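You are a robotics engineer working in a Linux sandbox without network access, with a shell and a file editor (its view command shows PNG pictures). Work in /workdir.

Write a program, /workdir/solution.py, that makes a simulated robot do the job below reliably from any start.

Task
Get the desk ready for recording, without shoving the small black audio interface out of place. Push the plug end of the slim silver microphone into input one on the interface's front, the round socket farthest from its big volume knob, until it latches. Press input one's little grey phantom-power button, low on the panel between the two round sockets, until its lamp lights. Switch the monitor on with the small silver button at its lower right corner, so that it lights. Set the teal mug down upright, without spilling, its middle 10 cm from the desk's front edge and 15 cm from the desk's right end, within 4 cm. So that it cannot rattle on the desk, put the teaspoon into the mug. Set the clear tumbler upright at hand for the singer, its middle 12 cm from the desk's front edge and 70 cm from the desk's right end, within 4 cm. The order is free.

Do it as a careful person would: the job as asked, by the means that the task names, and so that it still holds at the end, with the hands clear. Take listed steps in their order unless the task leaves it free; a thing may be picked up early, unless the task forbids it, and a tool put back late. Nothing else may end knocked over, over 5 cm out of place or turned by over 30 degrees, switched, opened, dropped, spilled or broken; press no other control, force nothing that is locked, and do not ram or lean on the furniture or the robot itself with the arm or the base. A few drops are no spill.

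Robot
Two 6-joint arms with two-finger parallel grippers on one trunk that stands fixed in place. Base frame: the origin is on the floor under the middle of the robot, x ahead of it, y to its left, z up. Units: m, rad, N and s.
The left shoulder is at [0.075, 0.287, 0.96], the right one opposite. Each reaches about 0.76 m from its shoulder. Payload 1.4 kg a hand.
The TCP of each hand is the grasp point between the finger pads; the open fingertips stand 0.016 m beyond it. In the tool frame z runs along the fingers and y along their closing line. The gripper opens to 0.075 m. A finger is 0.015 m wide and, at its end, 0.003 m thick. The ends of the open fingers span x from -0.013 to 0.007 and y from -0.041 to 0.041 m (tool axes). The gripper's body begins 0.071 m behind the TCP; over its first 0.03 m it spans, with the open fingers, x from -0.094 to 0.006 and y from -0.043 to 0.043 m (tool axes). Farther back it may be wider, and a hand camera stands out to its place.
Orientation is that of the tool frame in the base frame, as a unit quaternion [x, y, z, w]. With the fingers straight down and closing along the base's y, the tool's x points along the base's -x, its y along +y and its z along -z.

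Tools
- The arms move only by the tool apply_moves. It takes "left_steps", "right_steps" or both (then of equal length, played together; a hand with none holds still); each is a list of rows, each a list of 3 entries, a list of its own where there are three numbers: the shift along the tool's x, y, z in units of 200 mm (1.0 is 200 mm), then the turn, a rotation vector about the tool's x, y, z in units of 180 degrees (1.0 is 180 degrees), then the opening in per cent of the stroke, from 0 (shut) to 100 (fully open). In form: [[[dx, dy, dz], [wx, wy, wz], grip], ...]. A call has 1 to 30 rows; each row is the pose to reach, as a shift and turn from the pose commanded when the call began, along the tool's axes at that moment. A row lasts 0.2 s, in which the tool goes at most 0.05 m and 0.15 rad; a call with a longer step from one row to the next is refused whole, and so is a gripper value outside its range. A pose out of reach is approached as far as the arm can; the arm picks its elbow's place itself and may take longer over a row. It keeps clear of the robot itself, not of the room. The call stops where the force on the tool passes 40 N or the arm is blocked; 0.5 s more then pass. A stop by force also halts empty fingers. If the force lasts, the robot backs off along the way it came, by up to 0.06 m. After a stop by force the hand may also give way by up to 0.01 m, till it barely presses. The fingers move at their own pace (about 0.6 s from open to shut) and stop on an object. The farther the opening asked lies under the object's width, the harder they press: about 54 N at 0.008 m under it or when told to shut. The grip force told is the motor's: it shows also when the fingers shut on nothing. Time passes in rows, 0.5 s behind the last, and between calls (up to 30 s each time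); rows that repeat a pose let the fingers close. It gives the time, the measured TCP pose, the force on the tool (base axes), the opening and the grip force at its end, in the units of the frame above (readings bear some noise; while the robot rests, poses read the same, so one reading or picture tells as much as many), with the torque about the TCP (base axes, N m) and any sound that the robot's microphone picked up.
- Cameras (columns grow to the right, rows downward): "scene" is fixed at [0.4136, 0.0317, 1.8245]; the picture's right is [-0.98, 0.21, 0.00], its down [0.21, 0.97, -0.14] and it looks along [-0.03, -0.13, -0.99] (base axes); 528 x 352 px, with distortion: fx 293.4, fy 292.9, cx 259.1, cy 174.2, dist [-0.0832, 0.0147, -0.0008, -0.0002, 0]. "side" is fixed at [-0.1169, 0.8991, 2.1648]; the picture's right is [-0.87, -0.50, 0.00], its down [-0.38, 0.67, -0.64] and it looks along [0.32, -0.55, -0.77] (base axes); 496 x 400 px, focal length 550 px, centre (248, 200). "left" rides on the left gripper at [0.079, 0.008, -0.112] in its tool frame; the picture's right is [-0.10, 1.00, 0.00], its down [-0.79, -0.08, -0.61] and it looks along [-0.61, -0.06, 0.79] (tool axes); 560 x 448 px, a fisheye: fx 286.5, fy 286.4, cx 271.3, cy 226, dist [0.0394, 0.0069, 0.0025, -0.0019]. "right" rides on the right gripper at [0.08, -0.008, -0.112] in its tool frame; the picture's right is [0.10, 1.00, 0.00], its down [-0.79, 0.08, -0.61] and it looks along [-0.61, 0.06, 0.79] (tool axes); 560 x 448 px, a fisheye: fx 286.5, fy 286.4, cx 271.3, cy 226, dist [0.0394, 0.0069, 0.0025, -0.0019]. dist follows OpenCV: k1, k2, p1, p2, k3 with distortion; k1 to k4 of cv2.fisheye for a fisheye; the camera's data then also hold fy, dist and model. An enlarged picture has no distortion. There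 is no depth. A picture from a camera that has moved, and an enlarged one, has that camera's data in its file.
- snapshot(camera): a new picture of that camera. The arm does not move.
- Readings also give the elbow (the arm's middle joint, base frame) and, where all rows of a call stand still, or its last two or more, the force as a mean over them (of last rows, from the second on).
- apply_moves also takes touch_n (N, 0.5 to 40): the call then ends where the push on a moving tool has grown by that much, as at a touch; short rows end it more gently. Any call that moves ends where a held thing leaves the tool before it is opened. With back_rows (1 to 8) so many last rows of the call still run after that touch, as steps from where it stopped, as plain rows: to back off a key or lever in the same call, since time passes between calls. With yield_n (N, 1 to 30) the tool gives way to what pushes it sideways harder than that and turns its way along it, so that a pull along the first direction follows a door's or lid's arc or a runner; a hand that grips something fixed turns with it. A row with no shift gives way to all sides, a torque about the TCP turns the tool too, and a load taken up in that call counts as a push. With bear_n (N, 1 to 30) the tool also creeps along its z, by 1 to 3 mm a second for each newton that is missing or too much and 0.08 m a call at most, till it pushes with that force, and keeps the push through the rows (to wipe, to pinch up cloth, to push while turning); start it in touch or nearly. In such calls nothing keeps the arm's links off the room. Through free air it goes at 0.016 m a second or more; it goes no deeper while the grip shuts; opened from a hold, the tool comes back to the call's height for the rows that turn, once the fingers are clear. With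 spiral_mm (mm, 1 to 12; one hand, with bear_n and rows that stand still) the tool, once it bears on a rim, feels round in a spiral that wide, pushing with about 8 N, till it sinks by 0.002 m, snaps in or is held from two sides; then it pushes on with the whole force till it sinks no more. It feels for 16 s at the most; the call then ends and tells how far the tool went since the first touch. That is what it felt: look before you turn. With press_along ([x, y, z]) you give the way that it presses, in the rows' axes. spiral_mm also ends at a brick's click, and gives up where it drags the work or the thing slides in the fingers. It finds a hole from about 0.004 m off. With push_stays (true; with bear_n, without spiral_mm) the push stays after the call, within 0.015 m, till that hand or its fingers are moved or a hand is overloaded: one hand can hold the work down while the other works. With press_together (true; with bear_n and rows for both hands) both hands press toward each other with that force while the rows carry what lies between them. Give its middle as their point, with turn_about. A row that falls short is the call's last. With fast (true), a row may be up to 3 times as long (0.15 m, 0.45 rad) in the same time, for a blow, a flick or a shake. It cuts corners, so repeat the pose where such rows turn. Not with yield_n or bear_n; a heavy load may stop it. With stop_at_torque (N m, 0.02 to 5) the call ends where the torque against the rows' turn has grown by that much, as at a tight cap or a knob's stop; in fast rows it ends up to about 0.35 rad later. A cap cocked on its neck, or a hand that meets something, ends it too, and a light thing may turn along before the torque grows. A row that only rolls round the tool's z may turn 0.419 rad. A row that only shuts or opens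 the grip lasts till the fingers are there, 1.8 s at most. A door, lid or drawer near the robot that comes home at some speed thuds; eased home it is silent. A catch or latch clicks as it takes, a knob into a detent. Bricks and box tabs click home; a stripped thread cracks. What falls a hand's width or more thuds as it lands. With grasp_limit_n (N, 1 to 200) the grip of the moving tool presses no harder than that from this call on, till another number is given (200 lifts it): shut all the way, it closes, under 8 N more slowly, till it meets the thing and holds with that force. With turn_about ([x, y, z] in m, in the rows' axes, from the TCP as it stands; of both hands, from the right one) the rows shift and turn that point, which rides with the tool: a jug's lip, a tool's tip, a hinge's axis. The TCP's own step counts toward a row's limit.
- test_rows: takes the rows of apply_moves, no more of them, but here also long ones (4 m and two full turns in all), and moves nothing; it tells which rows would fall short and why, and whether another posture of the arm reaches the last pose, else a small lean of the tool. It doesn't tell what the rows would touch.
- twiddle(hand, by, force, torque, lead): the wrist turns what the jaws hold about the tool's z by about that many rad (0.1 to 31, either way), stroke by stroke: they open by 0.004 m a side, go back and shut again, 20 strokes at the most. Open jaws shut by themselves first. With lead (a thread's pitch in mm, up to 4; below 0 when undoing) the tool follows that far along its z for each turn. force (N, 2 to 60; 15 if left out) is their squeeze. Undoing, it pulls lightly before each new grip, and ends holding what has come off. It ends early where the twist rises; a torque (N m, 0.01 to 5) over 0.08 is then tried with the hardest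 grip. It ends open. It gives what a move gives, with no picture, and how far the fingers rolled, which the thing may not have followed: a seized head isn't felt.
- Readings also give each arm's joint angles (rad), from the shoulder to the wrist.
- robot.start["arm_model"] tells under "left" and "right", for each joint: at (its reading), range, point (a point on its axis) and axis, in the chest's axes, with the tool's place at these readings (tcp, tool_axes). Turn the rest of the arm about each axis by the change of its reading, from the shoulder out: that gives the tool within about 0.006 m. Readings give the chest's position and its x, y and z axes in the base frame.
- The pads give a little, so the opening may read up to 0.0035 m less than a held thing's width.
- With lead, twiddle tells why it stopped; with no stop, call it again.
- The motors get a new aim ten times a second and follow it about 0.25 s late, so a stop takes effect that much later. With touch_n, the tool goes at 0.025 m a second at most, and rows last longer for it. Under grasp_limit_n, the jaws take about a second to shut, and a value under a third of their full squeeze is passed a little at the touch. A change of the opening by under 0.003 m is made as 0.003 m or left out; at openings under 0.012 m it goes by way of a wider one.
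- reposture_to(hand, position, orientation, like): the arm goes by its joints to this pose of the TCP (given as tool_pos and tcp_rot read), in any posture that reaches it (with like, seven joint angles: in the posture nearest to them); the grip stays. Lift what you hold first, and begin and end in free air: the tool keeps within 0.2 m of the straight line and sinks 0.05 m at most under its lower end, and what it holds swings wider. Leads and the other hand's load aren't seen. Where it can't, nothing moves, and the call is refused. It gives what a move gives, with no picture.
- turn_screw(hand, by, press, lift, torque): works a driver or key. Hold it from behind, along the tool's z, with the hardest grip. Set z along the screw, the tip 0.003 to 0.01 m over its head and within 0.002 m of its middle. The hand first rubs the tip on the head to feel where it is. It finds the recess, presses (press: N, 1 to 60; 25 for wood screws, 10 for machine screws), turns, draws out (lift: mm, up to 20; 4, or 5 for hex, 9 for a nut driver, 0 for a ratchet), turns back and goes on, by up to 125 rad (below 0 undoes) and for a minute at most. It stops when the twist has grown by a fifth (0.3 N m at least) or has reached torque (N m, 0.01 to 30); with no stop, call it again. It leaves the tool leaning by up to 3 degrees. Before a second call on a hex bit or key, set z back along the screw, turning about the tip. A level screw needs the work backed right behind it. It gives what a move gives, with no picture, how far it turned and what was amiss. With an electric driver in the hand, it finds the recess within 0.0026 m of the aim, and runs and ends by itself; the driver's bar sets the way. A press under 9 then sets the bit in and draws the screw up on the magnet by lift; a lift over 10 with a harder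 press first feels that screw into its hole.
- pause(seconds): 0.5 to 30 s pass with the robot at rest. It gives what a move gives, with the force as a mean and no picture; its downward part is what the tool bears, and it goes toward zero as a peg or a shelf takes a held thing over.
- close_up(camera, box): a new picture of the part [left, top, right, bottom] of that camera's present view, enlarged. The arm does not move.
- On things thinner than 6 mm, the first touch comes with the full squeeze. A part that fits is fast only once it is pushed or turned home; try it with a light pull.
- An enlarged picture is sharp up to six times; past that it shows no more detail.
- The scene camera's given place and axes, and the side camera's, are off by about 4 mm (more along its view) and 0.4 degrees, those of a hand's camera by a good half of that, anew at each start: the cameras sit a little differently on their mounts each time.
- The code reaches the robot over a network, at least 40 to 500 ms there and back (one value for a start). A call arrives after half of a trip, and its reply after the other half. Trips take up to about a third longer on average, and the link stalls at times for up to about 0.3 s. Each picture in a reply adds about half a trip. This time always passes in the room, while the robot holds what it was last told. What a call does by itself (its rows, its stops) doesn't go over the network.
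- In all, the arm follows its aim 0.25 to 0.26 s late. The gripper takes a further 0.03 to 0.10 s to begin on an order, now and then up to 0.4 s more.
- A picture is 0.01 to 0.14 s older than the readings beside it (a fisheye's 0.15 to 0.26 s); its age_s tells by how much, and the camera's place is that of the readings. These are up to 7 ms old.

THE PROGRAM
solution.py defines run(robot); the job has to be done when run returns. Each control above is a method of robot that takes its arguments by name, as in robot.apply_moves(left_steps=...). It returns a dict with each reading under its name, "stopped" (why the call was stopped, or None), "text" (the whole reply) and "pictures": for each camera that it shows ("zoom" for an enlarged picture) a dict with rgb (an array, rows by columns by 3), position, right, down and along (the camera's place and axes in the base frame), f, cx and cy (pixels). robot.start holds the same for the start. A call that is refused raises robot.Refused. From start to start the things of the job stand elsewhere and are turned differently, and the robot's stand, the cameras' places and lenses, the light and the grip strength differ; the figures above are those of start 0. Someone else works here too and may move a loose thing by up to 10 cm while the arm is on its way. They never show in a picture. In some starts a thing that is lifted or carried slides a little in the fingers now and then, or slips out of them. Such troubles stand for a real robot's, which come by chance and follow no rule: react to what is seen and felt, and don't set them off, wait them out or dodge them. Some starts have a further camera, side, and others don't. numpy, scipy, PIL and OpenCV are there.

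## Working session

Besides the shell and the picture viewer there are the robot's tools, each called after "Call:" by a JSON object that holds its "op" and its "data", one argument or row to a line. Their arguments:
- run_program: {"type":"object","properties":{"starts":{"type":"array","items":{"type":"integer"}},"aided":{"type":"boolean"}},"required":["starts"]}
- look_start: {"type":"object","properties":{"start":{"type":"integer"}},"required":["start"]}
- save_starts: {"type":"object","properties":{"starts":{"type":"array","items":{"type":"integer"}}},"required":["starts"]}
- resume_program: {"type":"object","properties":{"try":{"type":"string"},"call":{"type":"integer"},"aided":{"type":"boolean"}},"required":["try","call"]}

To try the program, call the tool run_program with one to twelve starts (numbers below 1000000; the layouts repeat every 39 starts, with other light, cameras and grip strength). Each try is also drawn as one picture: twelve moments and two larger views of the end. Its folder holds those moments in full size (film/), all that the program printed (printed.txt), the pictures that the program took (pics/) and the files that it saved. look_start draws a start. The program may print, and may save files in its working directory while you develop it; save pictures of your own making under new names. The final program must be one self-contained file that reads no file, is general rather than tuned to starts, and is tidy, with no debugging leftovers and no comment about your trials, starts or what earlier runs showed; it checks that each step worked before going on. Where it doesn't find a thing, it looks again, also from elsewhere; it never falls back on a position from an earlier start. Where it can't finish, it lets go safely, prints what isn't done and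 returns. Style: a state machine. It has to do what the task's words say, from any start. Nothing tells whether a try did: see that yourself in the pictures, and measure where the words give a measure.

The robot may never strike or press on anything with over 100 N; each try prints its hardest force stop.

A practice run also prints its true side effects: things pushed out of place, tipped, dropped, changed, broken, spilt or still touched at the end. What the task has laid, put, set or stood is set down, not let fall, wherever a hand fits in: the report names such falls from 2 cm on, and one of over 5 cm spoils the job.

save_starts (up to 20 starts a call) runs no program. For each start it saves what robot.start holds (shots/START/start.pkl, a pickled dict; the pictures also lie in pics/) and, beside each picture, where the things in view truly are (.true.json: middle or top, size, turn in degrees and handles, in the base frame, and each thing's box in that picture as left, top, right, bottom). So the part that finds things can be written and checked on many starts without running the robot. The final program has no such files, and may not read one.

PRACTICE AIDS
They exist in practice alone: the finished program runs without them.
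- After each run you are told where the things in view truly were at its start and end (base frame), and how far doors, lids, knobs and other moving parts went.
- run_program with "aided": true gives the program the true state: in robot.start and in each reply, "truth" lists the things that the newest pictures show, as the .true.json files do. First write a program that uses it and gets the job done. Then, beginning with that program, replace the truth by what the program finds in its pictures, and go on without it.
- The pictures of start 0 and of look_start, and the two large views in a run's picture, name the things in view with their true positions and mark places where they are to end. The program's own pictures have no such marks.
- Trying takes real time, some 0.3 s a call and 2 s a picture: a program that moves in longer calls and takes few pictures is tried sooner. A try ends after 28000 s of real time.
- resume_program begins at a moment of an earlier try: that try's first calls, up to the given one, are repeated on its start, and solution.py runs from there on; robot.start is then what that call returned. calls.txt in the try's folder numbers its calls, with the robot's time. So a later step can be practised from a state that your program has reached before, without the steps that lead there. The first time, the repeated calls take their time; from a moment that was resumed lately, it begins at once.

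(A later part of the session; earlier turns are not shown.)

View /workdir/view/scene_0.png

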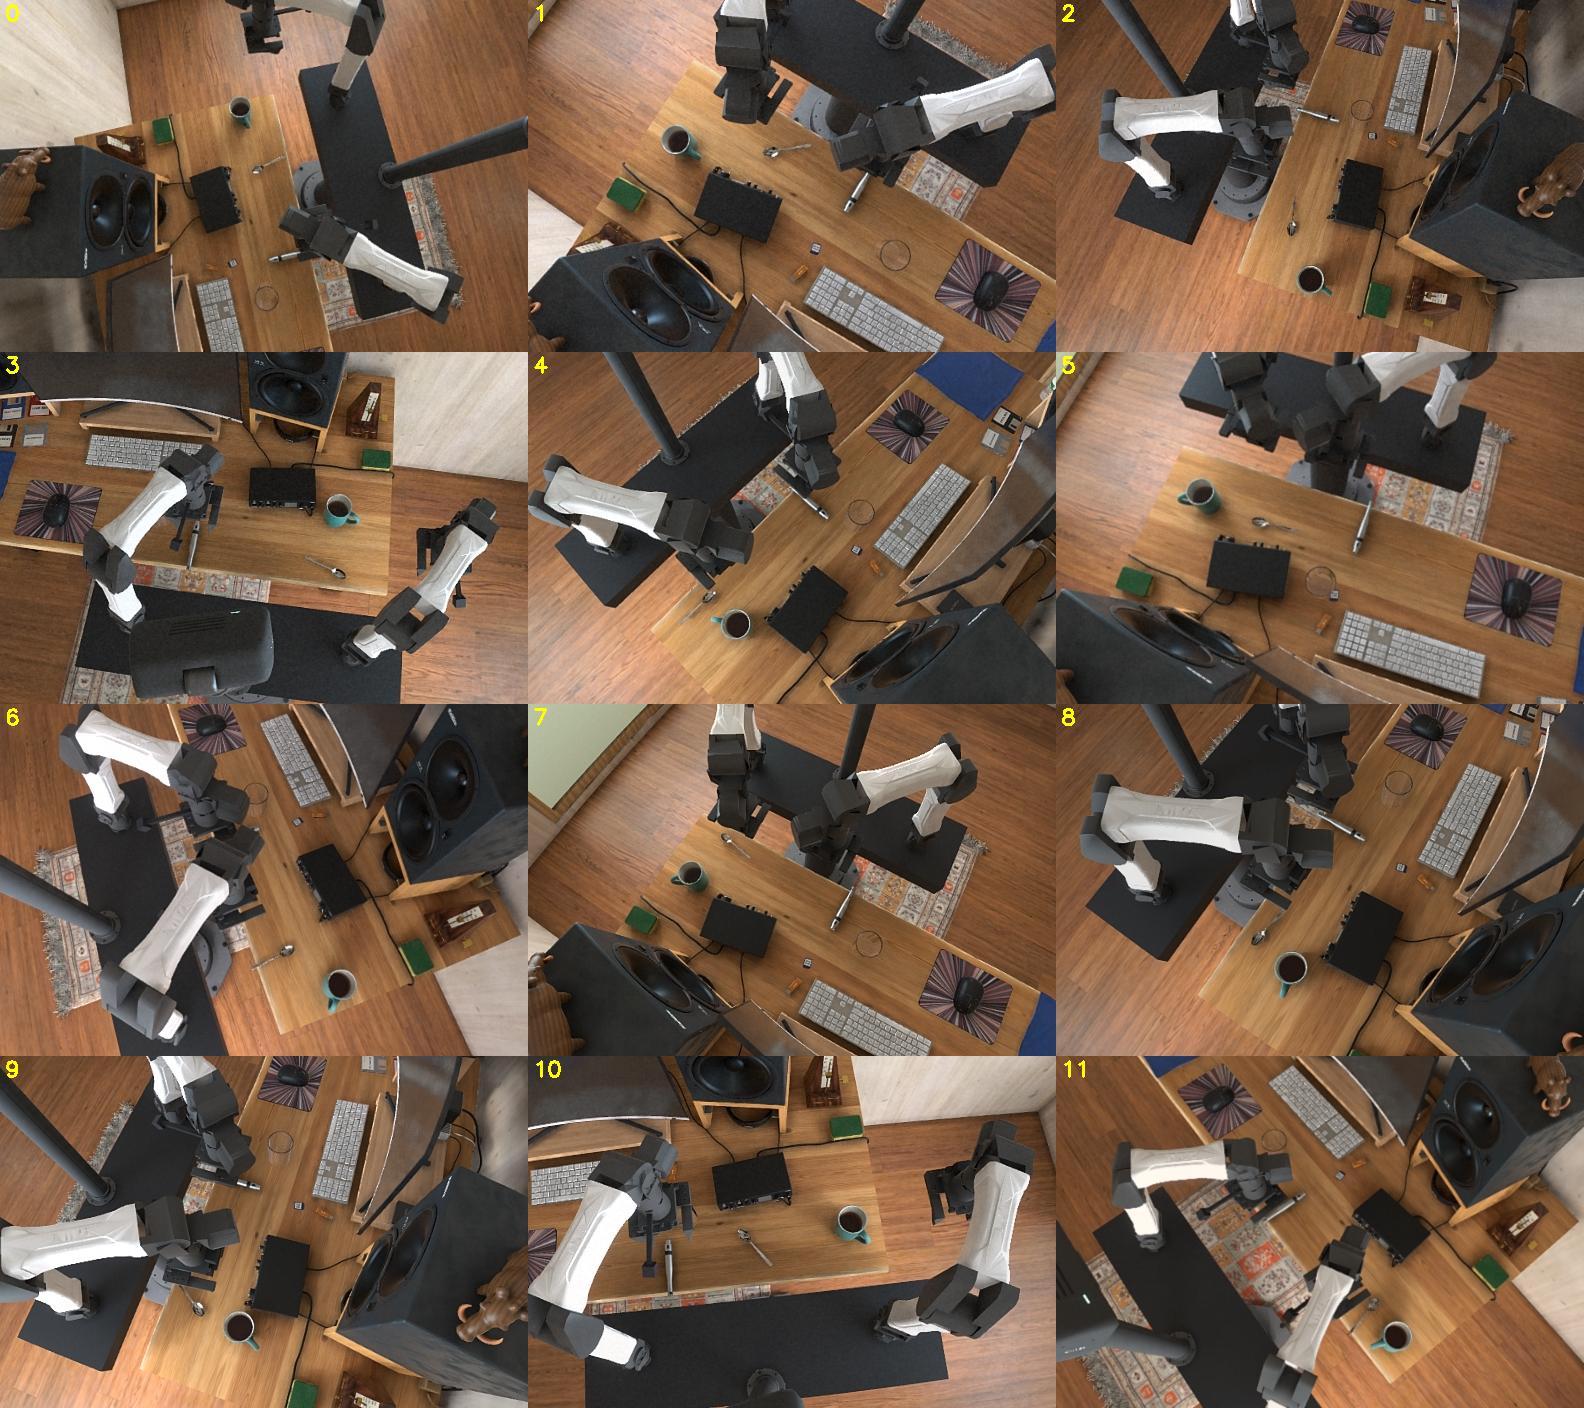

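View /workdir/view/side_0.png

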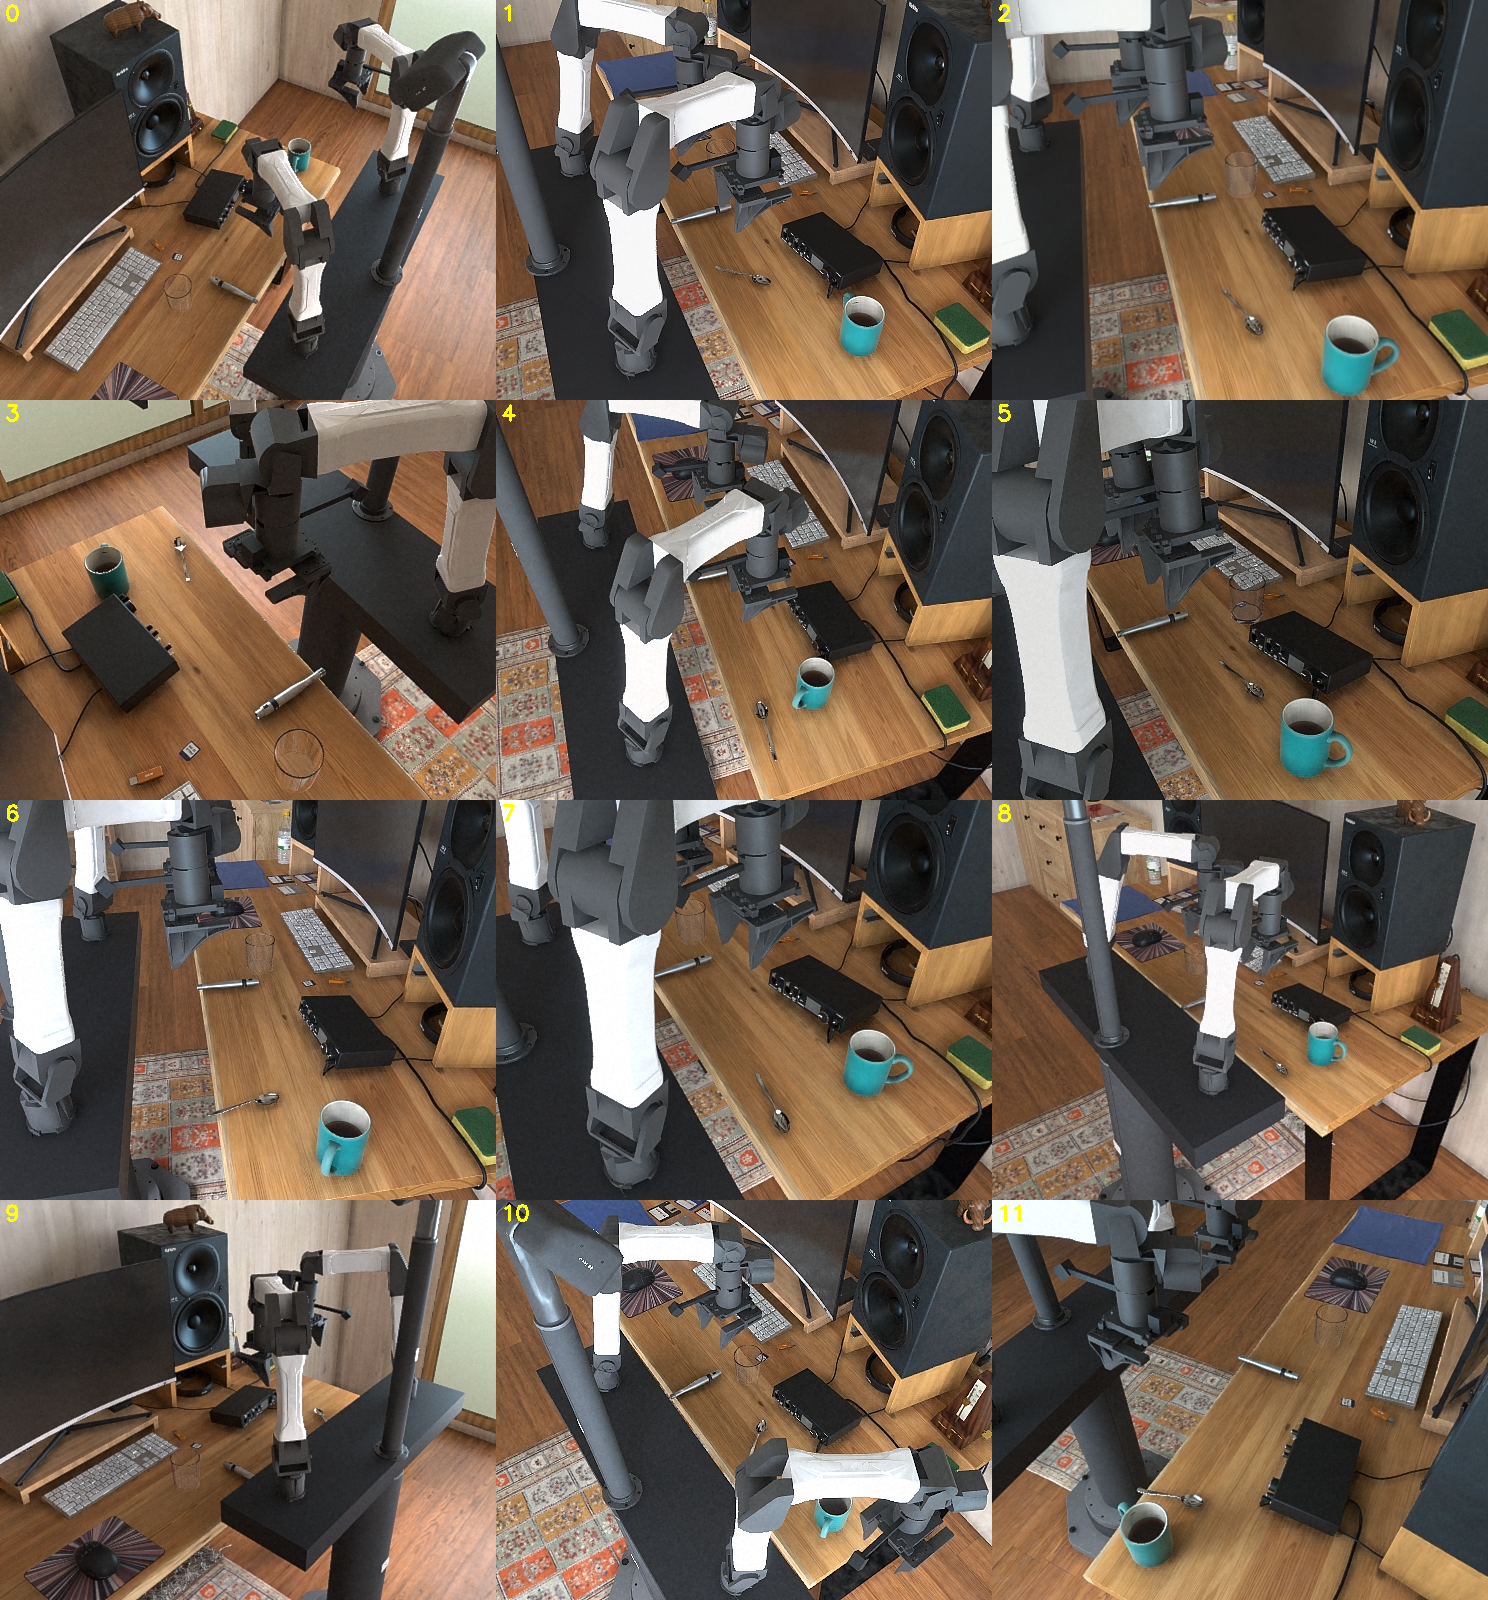

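```bash
cd /workdir; cat > tools/camsumm.py <<'E'
import pickle, numpy as np
np.set_printoptions(precision=3,suppress=True,linewidth=200)
for s in range(39):
    d=pickle.load(open(f'shots/{s}/start.pkl','rb'))
    p=d['pictures']
    print(s,'L',d['left_tool_pos'],'R',d['right_tool_pos'],'sc',p['scene']['position'],p['scene']['along'],p['scene']['f'],p['scene']['rgb'].shape[:2],p['scene'].get('model'),'| hand',p['left']['f'],p['left']['rgb'].shape[:2],p['left'].get('model'), 'chest',d['chest position'])
E
python3 tools/camsumm.py
```

```text
0 L [0.2509, 0.1063, 1.0146] R [0.2561, -0.4663, 1.0124] sc [0.414 0.032 1.825] [-0.029 -0.134 -0.991] 293.4 (352, 528) radial | hand 286.5 (448, 560) fisheye chest [0.0, 0.0, 0.9601]
1 L [0.2579, 0.0875, 1.0148] R [0.2837, -0.1747, 1.0142] sc [0.502 0.012 1.779] [-0.089 -0.054 -0.995] 366.6 (352, 528) radial | hand 286.5 (448, 560) fisheye chest [-0.0001, 0.0, 0.96]
2 L [0.2601, 0.0799, 1.0149] R [0.2859, -0.1706, 1.014] sc [ 0.56  -0.419  1.781] [-0.1    0.308 -0.946] 318.4 (352, 528) radial | hand 286.5 (448, 560) fisheye chest [-0.0001, -0.0001, 0.96]
3 L [0.3025, 0.1453, 1.0143] R [0.2606, -0.4614, 1.0122] sc [-0.038 -0.066  2.095] [ 0.321  0.042 -0.946] 446.5 (352, 528) radial | hand 286.5 (448, 560) fisheye chest [-0.0001, -0.0001, 0.96]
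4 L [0.3024, 0.1391, 1.0148] R [0.3027, -0.1411, 1.0141] sc [ 0.575 -0.162  1.76 ] [-0.218  0.23  -0.948] 344.2 (352, 528) radial | hand 286.5 (448, 560) fisheye chest [0.0001, 0.0, 0.9601]
5 L [0.2545, 0.0991, 1.0136] R [0.2545, -0.1014, 1.0137] sc [0.649 0.162 1.747] [-0.264 -0.093 -0.96 ] 362.4 (352, 528) radial | hand 286.5 (448, 560) fisheye chest [-0.0002, -0.0002, 0.9598]
6 L [0.2576, 0.0868, 1.0149] R [0.254, -0.098, 1.0148] sc [ 0.278 -0.31   1.762] [ 0.111  0.317 -0.942] 350.7 (352, 528) radial | hand 286.5 (448, 560) fisheye chest [0.0, 0.0, 0.9599]
7 L [0.2589, 0.0886, 1.0149] R [0.303, -0.1479, 1.0174] sc [0.63  0.158 1.746] [-0.285 -0.16  -0.945] 311.0 (352, 528) radial | hand 286.5 (448, 560) fisheye chest [-0.0002, 0.0002, 0.9599]
8 L [0.2654, 0.0671, 1.0147] R [0.303, -0.1396, 1.0145] sc [ 0.519 -0.296  1.708] [-0.164  0.259 -0.952] 357.2 (352, 528) radial | hand 286.5 (448, 560) fisheye chest [-0.0001, 0.0001, 0.96]
9 L [0.2591, 0.0872, 1.0145] R [0.3001, -0.1424, 1.0139] sc [ 0.504 -0.254  1.713] [-0.097  0.301 -0.949] 337.4 (352, 528) radial | hand 286.5 (448, 560) fisheye chest [0.0001, 0.0001, 0.96]
10 L [0.2958, 0.1555, 1.0148] R [0.2768, -0.4416, 1.0113] sc [ 0.095 -0.068  1.805] [ 0.226 -0.025 -0.974] 381.3 (352, 528) radial | hand 286.5 (448, 560) fisheye chest [-0.0003, 0.0, 0.96]
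11 L [0.2982, 0.1497, 1.0145] R [0.3063, -0.1362, 1.0154] sc [ 0.192 -0.277  2.057] [ 0.194  0.253 -0.948] 446.5 (352, 528) radial | hand 286.5 (448, 560) fisheye chest [-0.0, 0.0001, 0.9599]
12 L [0.2609, 0.0815, 1.0143] R [0.2478, -0.4744, 1.0119] sc [0.186 0.046 1.823] [ 0.15  -0.112 -0.982] 403.4 (352, 528) radial | hand 286.5 (448, 560) fisheye chest [-0.0001, 0.0, 0.9601]
13 L [0.2525, 0.1007, 1.0145] R [0.2555, -0.4667, 1.0122] sc [0.559 0.005 1.824] [-0.181 -0.06  -0.982] 325.4 (352, 528) radial | hand 286.5 (448, 560) fisheye chest [-0.0001, 0.0002, 0.96]
14 L [0.312, 0.2376, 1.0134] R [0.2864, -0.4277, 1.012] sc [-0.089 -0.131  2.1  ] [ 0.4    0.14  -0.906] 446.5 (352, 528) radial | hand 286.5 (448, 560) fisheye chest [0.0001, -0.0001, 0.9601]
15 L [0.3008, 0.1417, 1.0145] R [0.2971, -0.1599, 1.0175] sc [0.555 0.306 1.735] [-0.205 -0.288 -0.935] 359.2 (352, 528) radial | hand 286.5 (448, 560) fisheye chest [0.0, 0.0, 0.9599]
16 L [0.2573, 0.0915, 1.0142] R [0.2862, -0.1683, 1.0141] sc [ 0.477 -0.09   1.809] [-0.137  0.085 -0.987] 345.5 (352, 528) radial | hand 286.5 (448, 560) fisheye chest [0.0002, -0.0002, 0.96]
17 L [0.251, 0.1043, 1.0145] R [0.3043, -0.1384, 1.0148] sc [0.597 0.401 2.099] [-0.139 -0.263 -0.955] 446.5 (352, 528) radial | hand 286.5 (448, 560) fisheye chest [0.0, 0.0001, 0.96]
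18 L [0.2905, 0.1654, 1.0142] R [0.2728, -0.4463, 1.0116] sc [0.244 0.122 1.797] [ 0.06  -0.157 -0.986] 292.3 (352, 528) radial | hand 286.5 (448, 560) fisheye chest [0.0, 0.0, 0.9601]
19 L [0.2958, 0.1542, 1.0144] R [0.3025, -0.1414, 1.0143] sc [ 0.314 -0.221  1.755] [ 0.133  0.275 -0.952] 364.1 (352, 528) radial | hand 286.5 (448, 560) fisheye chest [0.0001, -0.0, 0.9602]
20 L [0.295, 0.152, 1.0145] R [0.2536, -0.104, 1.0146] sc [0.644 0.188 1.757] [-0.344 -0.166 -0.924] 326.6 (352, 528) radial | hand 286.5 (448, 560) fisheye chest [-0.0001, -0.0, 0.96]
21 L [0.2579, 0.093, 1.0142] R [0.3059, -0.1341, 1.0144] sc [ 0.539 -0.231  1.714] [-0.165  0.269 -0.949] 318.6 (352, 528) radial | hand 286.5 (448, 560) fisheye chest [0.0001, -0.0002, 0.9599]
22 L [0.278, 0.1822, 1.0141] R [0.2593, -0.0878, 1.014] sc [0.604 0.302 1.734] [-0.233 -0.231 -0.945] 339.9 (352, 528) radial | hand 286.5 (448, 560) fisheye chest [0.0001, 0.0001, 0.96]
23 L [0.2597, 0.0821, 1.0148] R [0.2545, -0.0966, 1.0147] sc [ 0.547 -0.034  1.798] [-0.163  0.057 -0.985] 368.6 (352, 528) radial | hand 286.5 (448, 560) fisheye chest [0.0002, -0.0, 0.96]
24 L [0.2968, 0.1527, 1.014] R [0.3001, -0.1462, 1.0143] sc [0.664 0.254 1.722] [-0.3   -0.238 -0.924] 316.9 (352, 528) radial | hand 286.5 (448, 560) fisheye chest [-0.0, -0.0, 0.9602]
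25 L [0.2649, 0.0693, 1.0147] R [0.3025, -0.1392, 1.0145] sc [ 0.5   -0.253  1.754] [-0.033  0.266 -0.963] 382.7 (352, 528) radial | hand 286.5 (448, 560) fisheye chest [0.0001, -0.0, 0.9599]
26 L [0.2572, 0.0869, 1.0144] R [0.3025, -0.1387, 1.0146] sc [0.709 0.042 2.122] [-0.223 -0.057 -0.973] 438.0 (352, 528) radial | hand 286.5 (448, 560) fisheye chest [-0.0001, 0.0001, 0.96]
27 L [0.2979, 0.1485, 1.0151] R [0.2937, -0.1545, 1.0137] sc [0.71  0.137 1.741] [-0.335 -0.127 -0.934] 339.7 (352, 528) radial | hand 286.5 (448, 560) fisheye chest [-0.0, -0.0002, 0.9599]
28 L [0.304, 0.1339, 1.0148] R [0.2581, -0.0892, 1.0142] sc [ 0.29  -0.284  1.736] [ 0.113  0.324 -0.939] 369.1 (352, 528) radial | hand 286.5 (448, 560) fisheye chest [-0.0002, 0.0001, 0.96]
29 L [0.26, 0.0789, 1.0149] R [0.2811, -0.1781, 1.014] sc [0.547 0.234 1.736] [-0.245 -0.265 -0.933] 336.6 (352, 528) radial | hand 286.5 (448, 560) fisheye chest [-0.0001, 0.0, 0.96]
30 L [0.288, 0.1712, 1.0146] R [0.2798, -0.4329, 1.0123] sc [0.045 0.182 2.089] [ 0.243 -0.173 -0.955] 446.5 (352, 528) radial | hand 286.5 (448, 560) fisheye chest [0.0001, -0.0, 0.9601]
31 L [0.2642, 0.0717, 1.0145] R [0.2522, -0.103, 1.0155] sc [0.597 0.074 1.735] [-0.221 -0.075 -0.972] 341.0 (352, 528) radial | hand 286.5 (448, 560) fisheye chest [-0.0002, -0.0003, 0.96]
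32 L [0.2536, 0.0998, 1.0149] R [0.3066, -0.1343, 1.0143] sc [ 0.491 -0.023  1.772] [-0.196  0.044 -0.98 ] 355.8 (352, 528) radial | hand 286.5 (448, 560) fisheye chest [0.0002, -0.0, 0.96]
33 L [0.2844, 0.172, 1.0143] R [0.2649, -0.0596, 1.015] sc [0.515 0.373 1.739] [-0.146 -0.229 -0.963] 383.5 (352, 528) radial | hand 286.5 (448, 560) fisheye chest [0.0, 0.0001, 0.9599]
34 L [0.2673, 0.0592, 1.0152] R [0.3013, -0.1417, 1.0145] sc [0.488 0.266 1.757] [-0.104 -0.299 -0.949] 419.9 (352, 528) radial | hand 286.5 (448, 560) fisheye chest [-0.0002, 0.0, 0.9599]
35 L [0.2546, 0.0957, 1.0145] R [0.2533, -0.0987, 1.0142] sc [0.541 0.144 1.806] [-0.206 -0.151 -0.967] 351.1 (352, 528) radial | hand 286.5 (448, 560) fisheye chest [0.0, -0.0, 0.9601]
36 L [0.3068, 0.1359, 1.0144] R [0.3024, -0.1383, 1.0144] sc [ 0.064 -0.121  1.757] [ 0.386  0.135 -0.912] 391.6 (352, 528) radial | hand 286.5 (448, 560) fisheye chest [-0.0, -0.0, 0.9601]
37 L [0.2941, 0.1536, 1.014] R [0.256, -0.0977, 1.0141] sc [0.563 0.279 1.779] [-0.21  -0.214 -0.954] 349.2 (352, 528) radial | hand 286.5 (448, 560) fisheye chest [-0.0001, 0.0001, 0.9601]
38 L [0.2571, 0.088, 1.015] R [0.2925, -0.1552, 1.0141] sc [ 0.527 -0.301  1.78 ] [-0.103  0.219 -0.97 ] 313.8 (352, 528) radial | hand 286.5 (448, 560) fisheye chest [-0.0001, 0.0, 0.9601]
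```

Call:
{"op": "look_start", "data": {
  "start": 5
}}

```text
time: 0.0
left_tool_pos: [0.2545, 0.0991, 1.0136]
left_tcp_rot: [-0.001, 1.0, -0.001, -0.003]
left_wrist_force: [0.5, 0.6, -0.4]
left_moment: [0.0, -0.01, -0.02]
left_gripper_width: 0.0751
left_gripper_force: 0.1
left_joint angles: [0.698, 0.161, 0.0, 1.518, 1.466, 1.566, 0.7]
left_elbow: [0.1079, 0.2599, 1.2211]
right_tool_pos: [0.2545, -0.1014, 1.0137]
right_tcp_rot: [-0.002, 1.0, -0.001, 0.003]
right_wrist_force: [0.7, 0.4, 0.2]
right_moment: [0.0, -0.02, -0.01]
right_gripper_width: 0.0751
right_gripper_force: 0.1
right_joint angles: [0.698, 0.15, 0.0, 1.527, 1.461, 1.576, 0.695]
right_elbow: [0.1061, -0.262, 1.221]
chest position: [-0.0002, -0.0002, 0.9598]
chest axes: [[1.0, -0.0002, 0.0], [0.0002, 1.0, 0.0], [0.0, 0.0, 1.0]]
pictures: runs/003_start5/pics/000_scene.png, runs/003_start5/pics/000_right.png, runs/003_start5/pics/000_left.png, runs/003_start5/pics/000_side.png
```

```bash
cd /workdir; mkdir -p dev; cat > dev/core.py <<'E'
import numpy as np, cv2, pickle, time
from scipy.spatial.transform import Rotation as Rot
np.set_printoptions(precision=4, suppress=True, linewidth=200)

def unit(v):
    v=np.asarray(v,float); return v/np.linalg.norm(v)
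def rv(v): return Rot.from_rotvec(v).as_matrix()
def logR(R): return Rot.from_matrix(R).as_rotvec()
DOWN=np.diag([-1.,1.,-1.])
def tool_rot(yaw=0,pitch=0,roll=0):
    """degrees; pitch>0: fingers lean forward; yaw about base z"""
    return rv([0,0,np.radians(yaw)])@rv([0,-np.radians(pitch),0])@DOWN@rv([0,0,np.radians(roll)])

class Cam:
    def __init__(s,p):
        s.p=np.array(p['position'],float)
        R=np.array([p['right'],p['down'],p['along']],float).T
        u,_,vt=np.linalg.svd(R); s.R=u@vt
        s.f=p['f']; s.fy=p.get('fy',p['f']); s.cx=p['cx']; s.cy=p['cy']
        s.model=p.get('model'); s.dist=np.array(p.get('dist',[0,0,0,0,0]),float)
        s.rgb=p.get('rgb')
        s.K=np.array([[s.f,0,s.cx],[0,s.fy,s.cy],[0,0,1.]])
    def proj_cam(s,Q):
        Q=np.asarray(Q,float)
        if s.model=='fisheye':
            r=np.hypot(Q[...,0],Q[...,1])+1e-12; t=np.arctan2(r,Q[...,2]); t2=t*t; k=s.dist
            d=t*(1+t2*(k[0]+t2*(k[1]+t2*(k[2]+t2*k[3]))))/r
            x,y=Q[...,0]*d,Q[...,1]*d
        else:
            z=np.maximum(Q[...,2],1e-6); x,y=Q[...,0]/z,Q[...,1]/z
            if s.model=='radial':
                k1,k2,p1,p2,k3=s.dist; r2=x*x+y*y; g=1+r2*(k1+r2*(k2+r2*k3))
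                x,y=x*g+2*p1*x*y+p2*(r2+2*x*x), y*g+p1*(r2+2*y*y)+2*p2*x*y
        return np.stack([s.f*x+s.cx,s.fy*y+s.cy],-1)
    def proj(s,P): return s.proj_cam((np.asarray(P,float)-s.p)@s.R)
    def ray_cam(s,uv):
        uv=np.asarray(uv,float); x=(uv[...,0]-s.cx)/s.f; y=(uv[...,1]-s.cy)/s.fy
        if s.model=='fisheye':
            d=np.hypot(x,y)+1e-12; t=d.copy(); k=s.dist
            for _ in range(8):
                t2=t*t; t=d/(1+t2*(k[0]+t2*(k[1]+t2*(k[2]+t2*k[3]))))
            return np.stack([x/d*np.sin(t),y/d*np.sin(t),np.cos(t)],-1)
        if s.model=='radial':
            k1,k2,p1,p2,k3=s.dist; x0,y0=x,y
            for _ in range(10):
                r2=x*x+y*y; g=1+r2*(k1+r2*(k2+r2*k3))
                x,y=(x0-2*p1*x*y-p2*(r2+2*x*x))/g,(y0-p1*(r2+2*y*y)-2*p2*x*y)/g
        v=np.stack([x,y,np.ones_like(x)],-1); return v/np.linalg.norm(v,axis=-1,keepdims=True)
    def ray(s,uv): return s.ray_cam(uv)@s.R.T
    def on_z(s,uv,z):
        d=s.ray(uv); return s.p+d*((z-s.p[2])/d[...,2])[...,None]

class Kin:
    def __init__(s,m,chest=(0,0,0.96)):
        idx=[0,1,3,4,5,6]
        s.q0=np.array(m['at'])[idx]; s.rng=np.array(m['range'])[idx]
        s.pt=np.array(m['point'])[idx]+chest; s.ax=np.array([unit(a) for a in np.array(m['axis'])[idx]])
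        s.p0=np.array(m['tcp'])+chest; u,_,vt=np.linalg.svd(np.array(m['tool_axes']).T); s.R0=u@vt
    def fk(s,q,full=False):
        R=np.eye(3); t=np.zeros(3); P=[];A=[]
        for i in range(6):
            P.append(R@s.pt[i]+t); A.append(R@s.ax[i])
            Ri=rv(s.ax[i]*(q[i]-s.q0[i])); t=t+R@(s.pt[i]-Ri@s.pt[i]); R=R@Ri
        p=R@s.p0+t
        if full: return p,R@s.R0,np.array(P),np.array(A)
        return p,R@s.R0
    def jac(s,q):
        p,R,P,A=s.fk(q,True); return np.vstack([np.cross(A,p-P).T,A.T])
    def ik(s,p,R,q=None,it=60):
        q=s.q0.copy() if q is None else np.array(q,float)
        for _ in range(it):
            pp,RR,P,A=s.fk(q,True); e=np.r_[p-pp,0.2*logR(R@RR.T)]
            if np.linalg.norm(e)<1e-5: break
            J=np.vstack([np.cross(A,pp-P).T,0.2*A.T])
            dq=J.T@np.linalg.solve(J@J.T+1e-4*np.eye(6),e); dq*=min(1,0.3/np.abs(dq).max())
            q=np.clip(q+dq,s.rng[:,0],s.rng[:,1])
        return q,np.linalg.norm(e)

class Dev:
    def __init__(s,robot):
        s.r=robot; s.last=robot.start; s.grip={'left':100,'right':100}; s.log=[]; s.n=0
        s.cmd={h:s.pose(h) for h in('left','right')}
    def pose(s,h): return np.array(s.last[h+'_tool_pos']),Rot.from_quat(s.last[h+'_tcp_rot']).as_matrix()
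    def q(s,h): return np.array(s.last[h+'_joint angles'])[[0,1,3,4,5,6]]
    def call(s,name,**k):
        r=getattr(s.r,name)(**k); s.n+=1
        if 'left_tool_pos' in r: s.last=r
        s.log.append((name,k,r)); return r
    def rel(s,h,dp,dR=np.eye(3),grip=None,speed=0.04,wspeed=0.13,hold=0,**kw):
        """dp, dR in base axes"""
        p,R=s.pose(h)
        if grip is not None: s.grip[h]=grip
        d=R.T@np.asarray(dp,float); w=R.T@logR(dR)
        n=int(max(1,np.ceil(np.linalg.norm(d)/speed),np.ceil(np.linalg.norm(w)/wspeed)))
        assert n+hold<=30,n
        rows=[[(d*min(i,n)/n/0.2).tolist(),(w*min(i,n)/n/np.pi).tolist(),s.grip[h]] for i in range(1,n+hold+1)]
        return s.call('apply_moves',**{h+'_steps':rows},**kw)
    def go(s,h,p,R=None,quiet=False,**kw):
        p0,R0=s.pose(h); R=R0 if R is None else R; p=np.asarray(p,float)
        r=s.rel(h,p-p0,R@R0.T,**kw)
        p1,R1=s.pose(h)
        if not quiet: print(f'#{s.n} t={r["time"]:.1f} go',h,p,'err mm',np.round((p1-p)*1e3,1),'deg',np.round(np.degrees(logR(R1@R.T)),2),'F',r[h+'_wrist_force'],'w',r[h+'_gripper_width'],r['stopped'],list(r.get('pictures',{})))
        return r
    def zoom(s,cam,box): return s.call('close_up',camera=cam,box=[int(b) for b in box])
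    def snap(s,cam): return s.call('snapshot',camera=cam)
    def save(s,name='log.pkl'): pickle.dump([('start',{},s.r.start)]+s.log,open(name,'wb'))
def truth(r): return {t['name']:t for t in r.get('truth',[])}
E
cat > dev/e1.py <<'E'
def run(robot):
    d=Dev(robot)
    print(robot.start.keys()); print(robot.start['truth'] if 'truth' in robot.start else None)
    try:
        r=d.zoom('side',[90,170,190,260]); print(r.keys()); print(r['text']); print({k:v for k,v in r['pictures']['zoom'].items() if k!='rgb'}, r['pictures']['zoom']['rgb'].shape)
        r=d.zoom('scene',[130,220,218,280]); print({k:v for k,v in r['pictures']['zoom'].items() if k!='rgb'}, r['pictures']['zoom']['rgb'].shape)
        r=d.go('left',[0.38,0.2,0.86],tool_rot()); print(r['text'])
        r=d.go('left',[0.38,0.2,0.86],tool_rot())
        d.zoom('left',[190,40,370,184])
        r=d.go('left',[0.42,0.0,0.88],tool_rot(0,20))
        r=d.go('left',[0.44,0.0,0.79],tool_rot(0,35))
        r=d.zoom('left',[180,140,380,300]); print({k:v for k,v in r['pictures']['zoom'].items() if k!='rgb'}, r['pictures']['zoom']['rgb'].shape)
        r=d.go('left',[0.44,0.0,0.79],tool_rot(0,35),grip=0,hold=4)
        r=d.zoom('left',[220,160,320,240])
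        r=d.go('left',[0.44,0.05,0.92],tool_rot(0,35),grip=100)
        r=d.go('left',[0.56,0.15,0.92],tool_rot(0,55))
        r=d.zoom('left',[140,112,420,336])
    finally: d.save()
E
cat dev/core.py dev/e1.py > solution.py
python3 - <<'E'
import sys; sys.path.insert(0,'/workdir/dev')
from core import *
d=pickle.load(open('/workdir/shots/0/start.pkl','rb'))
K=Kin(d['arm_model']['left'])
for p,a in [([0.38,0.2,0.86],0),([0.44,0,0.79],35),([0.44,0,0.75],45),([0.56,0.15,0.92],55),([0.6,0.0,0.79],0),([0.55,0.0,0.76],0),([0.78,0.1,0.88],60),([0.6,0.35,0.8],0),([0.25,0.25,0.74],0)]:
    print(p,a,K.ik(np.array(p),tool_rot(0,a)))
E
```

```text
[0.38, 0.2, 0.86] 0 (array([0.2681, 0.4851, 1.7048, 0.9517, 1.5708, 0.2681]), np.float64(7.4046556427035975e-06))
[0.44, 0, 0.79] 35 (array([0.7521, 0.7275, 1.6715, 0.27  , 1.9734, 0.6539]), np.float64(2.130922050953365e-06))
[0.44, 0, 0.75] 45 (array([ 0.7962,  0.79  ,  1.8534, -0.1121,  2.1006,  0.6258]), np.float64(6.80544174606505e-06))
[0.56, 0.15, 0.92] 55 (array([ 0.368 ,  0.4232,  1.8168, -0.0254,  1.8699,  0.2177]), np.float64(5.623076699294398e-07))
[0.6, 0.0, 0.79] 0 (array([0.4736, 1.5486, 0.0349, 1.3911, 1.5702, 0.4879]), np.float64(0.09188183557708555))
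[0.55, 0.0, 0.76] 0 (array([0.5112, 1.5741, 0.0798, 1.3907, 1.5706, 0.5201]), np.float64(0.05894894215323155))
[0.78, 0.1, 0.88] 60 (array([0.3214, 1.5067, 0.0991, 0.4708, 1.841 , 0.157 ]), np.float64(0.03202749711799116))
[0.6, 0.35, 0.8] 0 (array([-0.0853,  1.3692,  0.3471,  1.3557,  1.5709, -0.0864]), np.float64(0.04312932039093633))
[0.25, 0.25, 0.74] 0 (array([0.2105, 0.3965, 2.5015, 0.2436, 1.5708, 0.2105]), np.float64(2.2846373222721572e-07))
```

Call:
{"op": "run_program", "data": {
  "starts": [0],
  "aided": true
}}

```text
start 0: the program ran to its end; ended at 14 s after 13 calls; force stops 0; side effects: none; picture: runs/004_start0/film.png
truly, at the start (base frame, m): audio interface middle [0.555, -0.057, 0.761], turned -84.0 degrees; mug middle [0.394, -0.339, 0.775], turned 103.0 degrees; desk front top [0.385, 0.25, 0.728], turned -90.0 degrees; teaspoon middle [0.336, -0.147, 0.735], turned 14.0 degrees; tumbler middle [0.449, 0.307, 0.774], turned -91.0 degrees; condenser microphone middle [0.332, 0.2, 0.738], turned -90.0 degrees; input one gain knob middle [0.48, 0.003, 0.78], turned to 0.0 degrees (shut 0.0, open 270.0); input two gain knob middle [0.484, -0.04, 0.781], turned to 0.0 degrees (shut 0.0, open 270.0); monitor mix knob middle [0.487, -0.059, 0.78], turned to 135.0 degrees (shut 0.0, open 270.0); main volume knob middle [0.492, -0.129, 0.776], turned to 45.0 degrees (shut 0.0, open 270.0); memory card middle [0.546, 0.182, 0.729], turned -78.0 degrees; headphone volume knob middle [0.497, -0.158, 0.783], turned to 0.0 degrees (shut 0.0, open 270.0); headphone plug middle [0.502, -0.158, 0.755], turned -84.0 degrees
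truly, at the end (base frame, m): audio interface middle [0.555, -0.057, 0.761], turned -84.0 degrees; monitor power button middle [0.721, 0.135, 0.868], slid to -0.0 (shut 0.0, open 0.002); mug middle [0.394, -0.339, 0.775], turned 103.0 degrees; desk front top [0.385, 0.25, 0.728], turned -90.0 degrees; teaspoon middle [0.336, -0.147, 0.735], turned 14.0 degrees; tumbler middle [0.449, 0.307, 0.774], turned -91.0 degrees; memory card middle [0.546, 0.182, 0.729], turned -78.0 degrees; usb stick middle [0.629, 0.178, 0.732], turned -105.0 degrees; enter key middle [0.584, 0.24, 0.736], slid to -0.0 (shut 0.0, open 0.002); keypad plus key middle [0.622, 0.241, 0.739], slid to -0.0 (shut 0.0, open 0.002); input one gain knob middle [0.48, 0.003, 0.78], turned to 0.0 degrees (shut 0.0, open 270.0); keypad point key middle [0.584, 0.258, 0.736], slid to -0.0 (shut 0.0, open 0.002); keypad three key middle [0.603, 0.258, 0.738], slid to -0.0 (shut 0.0, open 0.002); keypad nine key middle [0.64, 0.259, 0.741], slid to -0.0 (shut 0.0, open 0.002); keypad five key middle [0.621, 0.276, 0.739], slid to -0.0 (shut 0.0, open 0.002); keypad zero key middle [0.583, 0.284, 0.736], slid to -0.0 (shut 0.0, open 0.002)
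truly, parts that move: input one gain knob turns from 0 (shut) to 270 (open) degrees: 0 at the start, 0 to 0 on the way, 0 at the end; input two gain knob turns from 0 (shut) to 270 (open) degrees: 0 at the start, 0 to 0 on the way, 0 at the end; monitor mix knob turns from 0 (shut) to 270 (open) degrees: 135 at the start, 135 to 135 on the way, 135 at the end; main volume knob turns from 0 (shut) to 270 (open) degrees: 45 at the start, 45 to 45 on the way, 45 at the end; headphone volume knob turns from 0 (shut) to 270 (open) degrees: 0 at the start, 0 to 0 on the way, 0 at the end; monitor power button slides from 0 (shut) to 2 (open) mm: -0 at the start, -0 to -0 on the way, -0 at the end; enter key slides from 0 (shut) to 2 (open) mm: -0 at the start, -0 to -0 on the way, -0 at the end; keypad point key slides from 0 (shut) to 2 (open) mm: -0 at the start, -0 to -0 on the way, -0 at the end
pped', 'text', '4.44 times; it has an f, cx and cy of its own', 'truth', 'pictures'])
4.44 times; it has an f, cx and cy of its own
{'position': array([-0.1169,  0.8991,  2.1648]), 'right': array([-0.8675, -0.4974,  0.    ]), 'down': array([-0.3843,  0.6702, -0.635 ]), 'along': array([ 0.3159, -0.5509, -0.7725]), 'f': 2442.2, 'cx': 728.0, 'cy': 133.3, 'age_s': 0.023} (400, 496, 3)
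{'position': array([0.4136, 0.0317, 1.8245]), 'right': array([-0.9767,  0.2146,  0.    ]), 'down': array([ 0.2126,  0.9674, -0.1375]), 'along': array([-0.0295, -0.1343, -0.9905]), 'f': 1650.5, 'cx': 753.2, 'cy': -259.2, 'age_s': 0.037} (354, 528, 3)
#3 t=2.6 go left [0.38 0.2  0.86] err mm [-4.3  2.   1. ] deg [0.23 0.34 0.11] F [-5.7, 0.2, 0.5] w 0.0749 None []
time: 2.6
left_tool_pos: [0.3757, 0.202, 0.861]
left_tcp_rot: [-0.001, 1.0, 0.002, -0.003]
left_wrist_force: [-5.7, 0.2, 0.5]
left_moment: [0.03, 0.1, 0.02]
left_gripper_width: 0.0749
left_gripper_force: 0.1
left_joint angles: [0.267, 0.471, 0.0, 1.721, 0.955, 1.573, 0.269]
left_elbow: [0.1949, 0.2631, 1.195]
right_tool_pos: [0.2561, -0.4663, 1.0125]
right_tcp_rot: [0.002, 1.0, -0.007, -0.002]
right_wrist_force: [0.2, 0.2, -0.5]
right_moment: [-0.02, 0.05, -0.04]
right_gripper_width: 0.0749
right_gripper_force: 0.0
right_joint angles: [-0.599, 0.079, 0.0, 1.616, 1.442, 1.585, -0.595]
right_elbow: [0.093, -0.323, 1.2228]
left joints allow a turn about the tool's z of: [2.443, -1.745]
chest position: [0.0, 0.0, 0.9601]
chest axes: [[1.0, 0.0, 0.0], [0.0, 1.0, 0.0], [0.0, 0.0, 1.0]]
#4 t=3.6 go left [0.38 0.2  0.86] err mm [ 3.1 -1.   0.1] deg [ 0.11 -0.23  0.  ] F [-5.0, 1.4, -0.2] w 0.0749 None []
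#6 t=6.0 go left [0.42 0.   0.88] err mm [-0.6 -0.4  3.2] deg [-0.82 -0.15 -0.61] F [-7.2, 6.7, -1.2] w 0.0749 None []
#7 t=7.4 go left [0.44 0.   0.79] err mm [ 3.8 -1.6  4. ] deg [-0.49 -0.17  0.81] F [2.8, -0.9, 1.7] w 0.0749 None []
{'position': array([0.3135, 0.0063, 0.8386]), 'right': array([0.0635, 0.9969, 0.0475]), 'down': array([ 0.2911, -0.064 ,  0.9545]), 'along': array([ 0.9546, -0.0468, -0.2942]), 'f': 751.5, 'cx': 253.6, 'cy': 297.4, 'age_s': 0.255} (560, 560, 3)
#9 t=9.6 go left [0.44 0.   0.79] err mm [-0.9  1.9 -3.1] deg [ 0.54 -0.17 -0.19] F [-0.8, 1.8, 0.7] w 0.0 None []
#11 t=11.6 go left [0.44 0.05 0.92] err mm [ -1.6   1.3 -12. ] deg [ 1.12  0.92 -0.13] F [0.1, -0.6, -1.7] w 0.0749 None []
#12 t=13.1 go left [0.56 0.15 0.92] err mm [ 2.6 -2.5 16.1] deg [-1.02 -1.21 -0.02] F [-1.9, 2.0, 1.5] w 0.0749 None []
```

```bash
cd /workdir; ls runs/004_start0 runs/004_start0/pics runs/004_start0/film; cat runs/004_start0/calls.txt | cut -c1-200
```

```text
runs/004_start0:
calls.txt
film
film.png
log.pkl
pics
printed.txt
solution.py

runs/004_start0/film:
00_0s.png
01_0s.png
02_6s.png
03_6s.png
04_6s.png
05_6s.png
06_12s.png
07_12s.png
08_12s.png
09_12s.png
10_14s.png
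11_14s.png

runs/004_start0/pics:
000_left.json
000_left.png
000_right.json
000_right.png
000_scene.json
000_scene.png
000_side.json
000_side.png
001_zoom.json
001_zoom.png
002_zoom.json
002_zoom.png
005_zoom.json
005_zoom.png
009_zoom.json
009_zoom.png
011_zoom.json
011_zoom.png
015_zoom.json
015_zoom.png
1 0.2 s close_up
2 0.6 s close_up
3 2.6 s apply_moves
4 3.6 s apply_moves
5 3.9 s close_up
6 6.0 s apply_moves
7 7.4 s apply_moves
8 7.7 s close_up
9 9.6 s apply_moves
10 9.8 s close_up
11 11.6 s apply_moves
12 13.1 s apply_moves
13 13.4 s close_up
```

View /workdir/runs/004_start0/film.png

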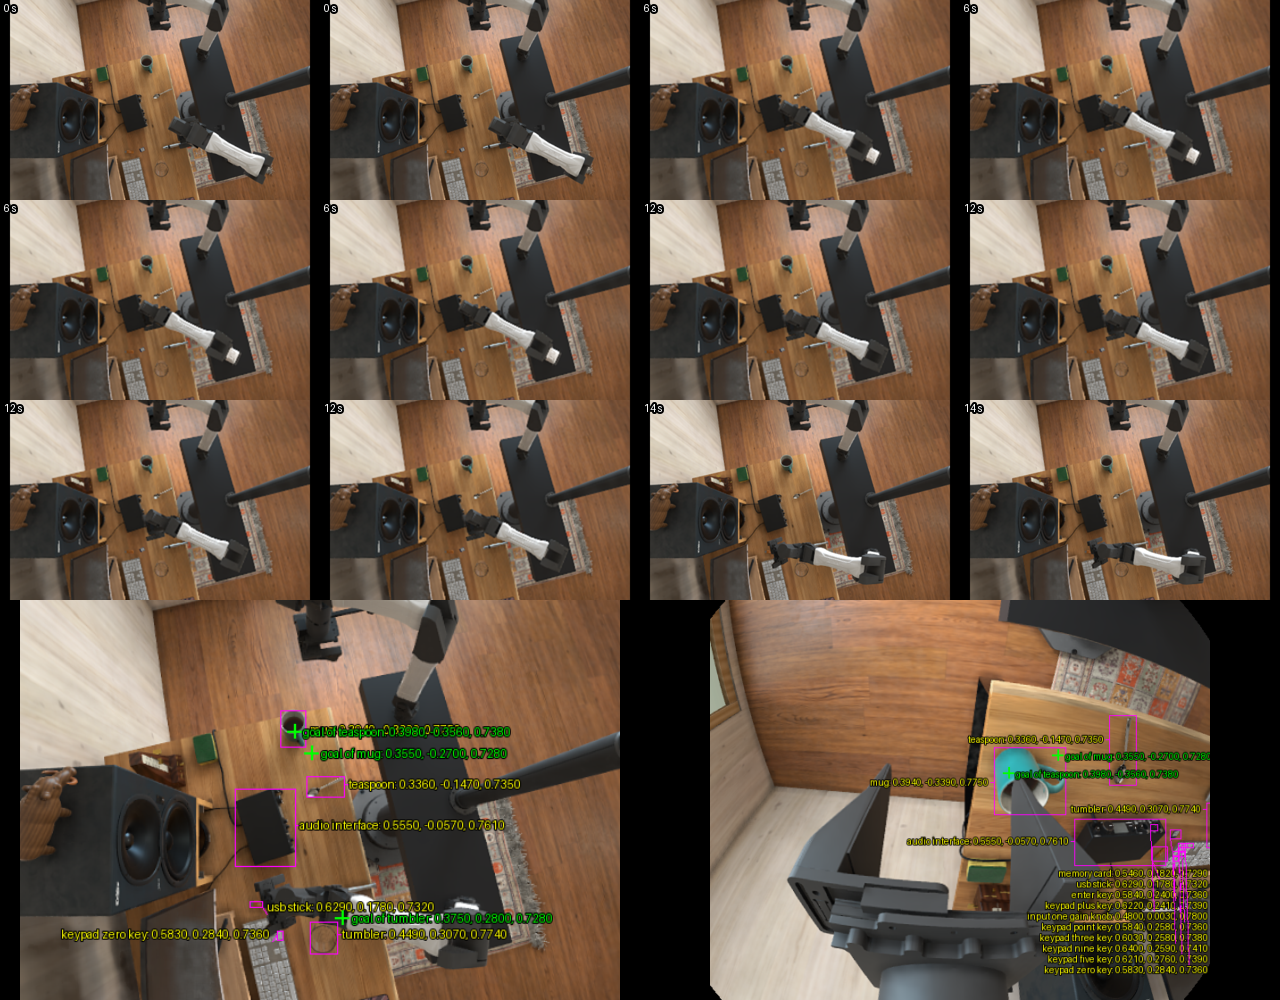

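```bash
cd /workdir; cat > tools/mont.py <<'E'
import sys,cv2,numpy as np,os
# mont.py out cols size files...
out,cols,size=sys.argv[1],int(sys.argv[2]),int(sys.argv[3]); ims=[]
for f in sys.argv[4:]:
    im=cv2.imread(f); s=size/max(im.shape[:2]); im=cv2.resize(im,None,fx=s,fy=s,interpolation=cv2.INTER_AREA if s<1 else cv2.INTER_CUBIC)
    cv2.putText(im,f.split('/')[1][:14]+' '+os.path.basename(f)[:-4] if f.count('/')>1 else f,(3,12),0,0.4,(0,255,255),1); ims.append(im)
H=max(i.shape[0] for i in ims);W=max(i.shape[1] for i in ims)
while len(ims)%cols: ims.append(np.zeros((H,W,3),np.uint8))
ims=[cv2.copyMakeBorder(i,0,H-i.shape[0],0,W-i.shape[1],0) for i in ims]
cv2.imwrite(out,np.vstack([np.hstack(ims[i:i+cols]) for i in range(0,len(ims),cols)]))
E
python3 tools/mont.py view/a.png 2 640 runs/004_start0/pics/0{05,09,11,15}_zoom.png
```

```text
(no output)
```

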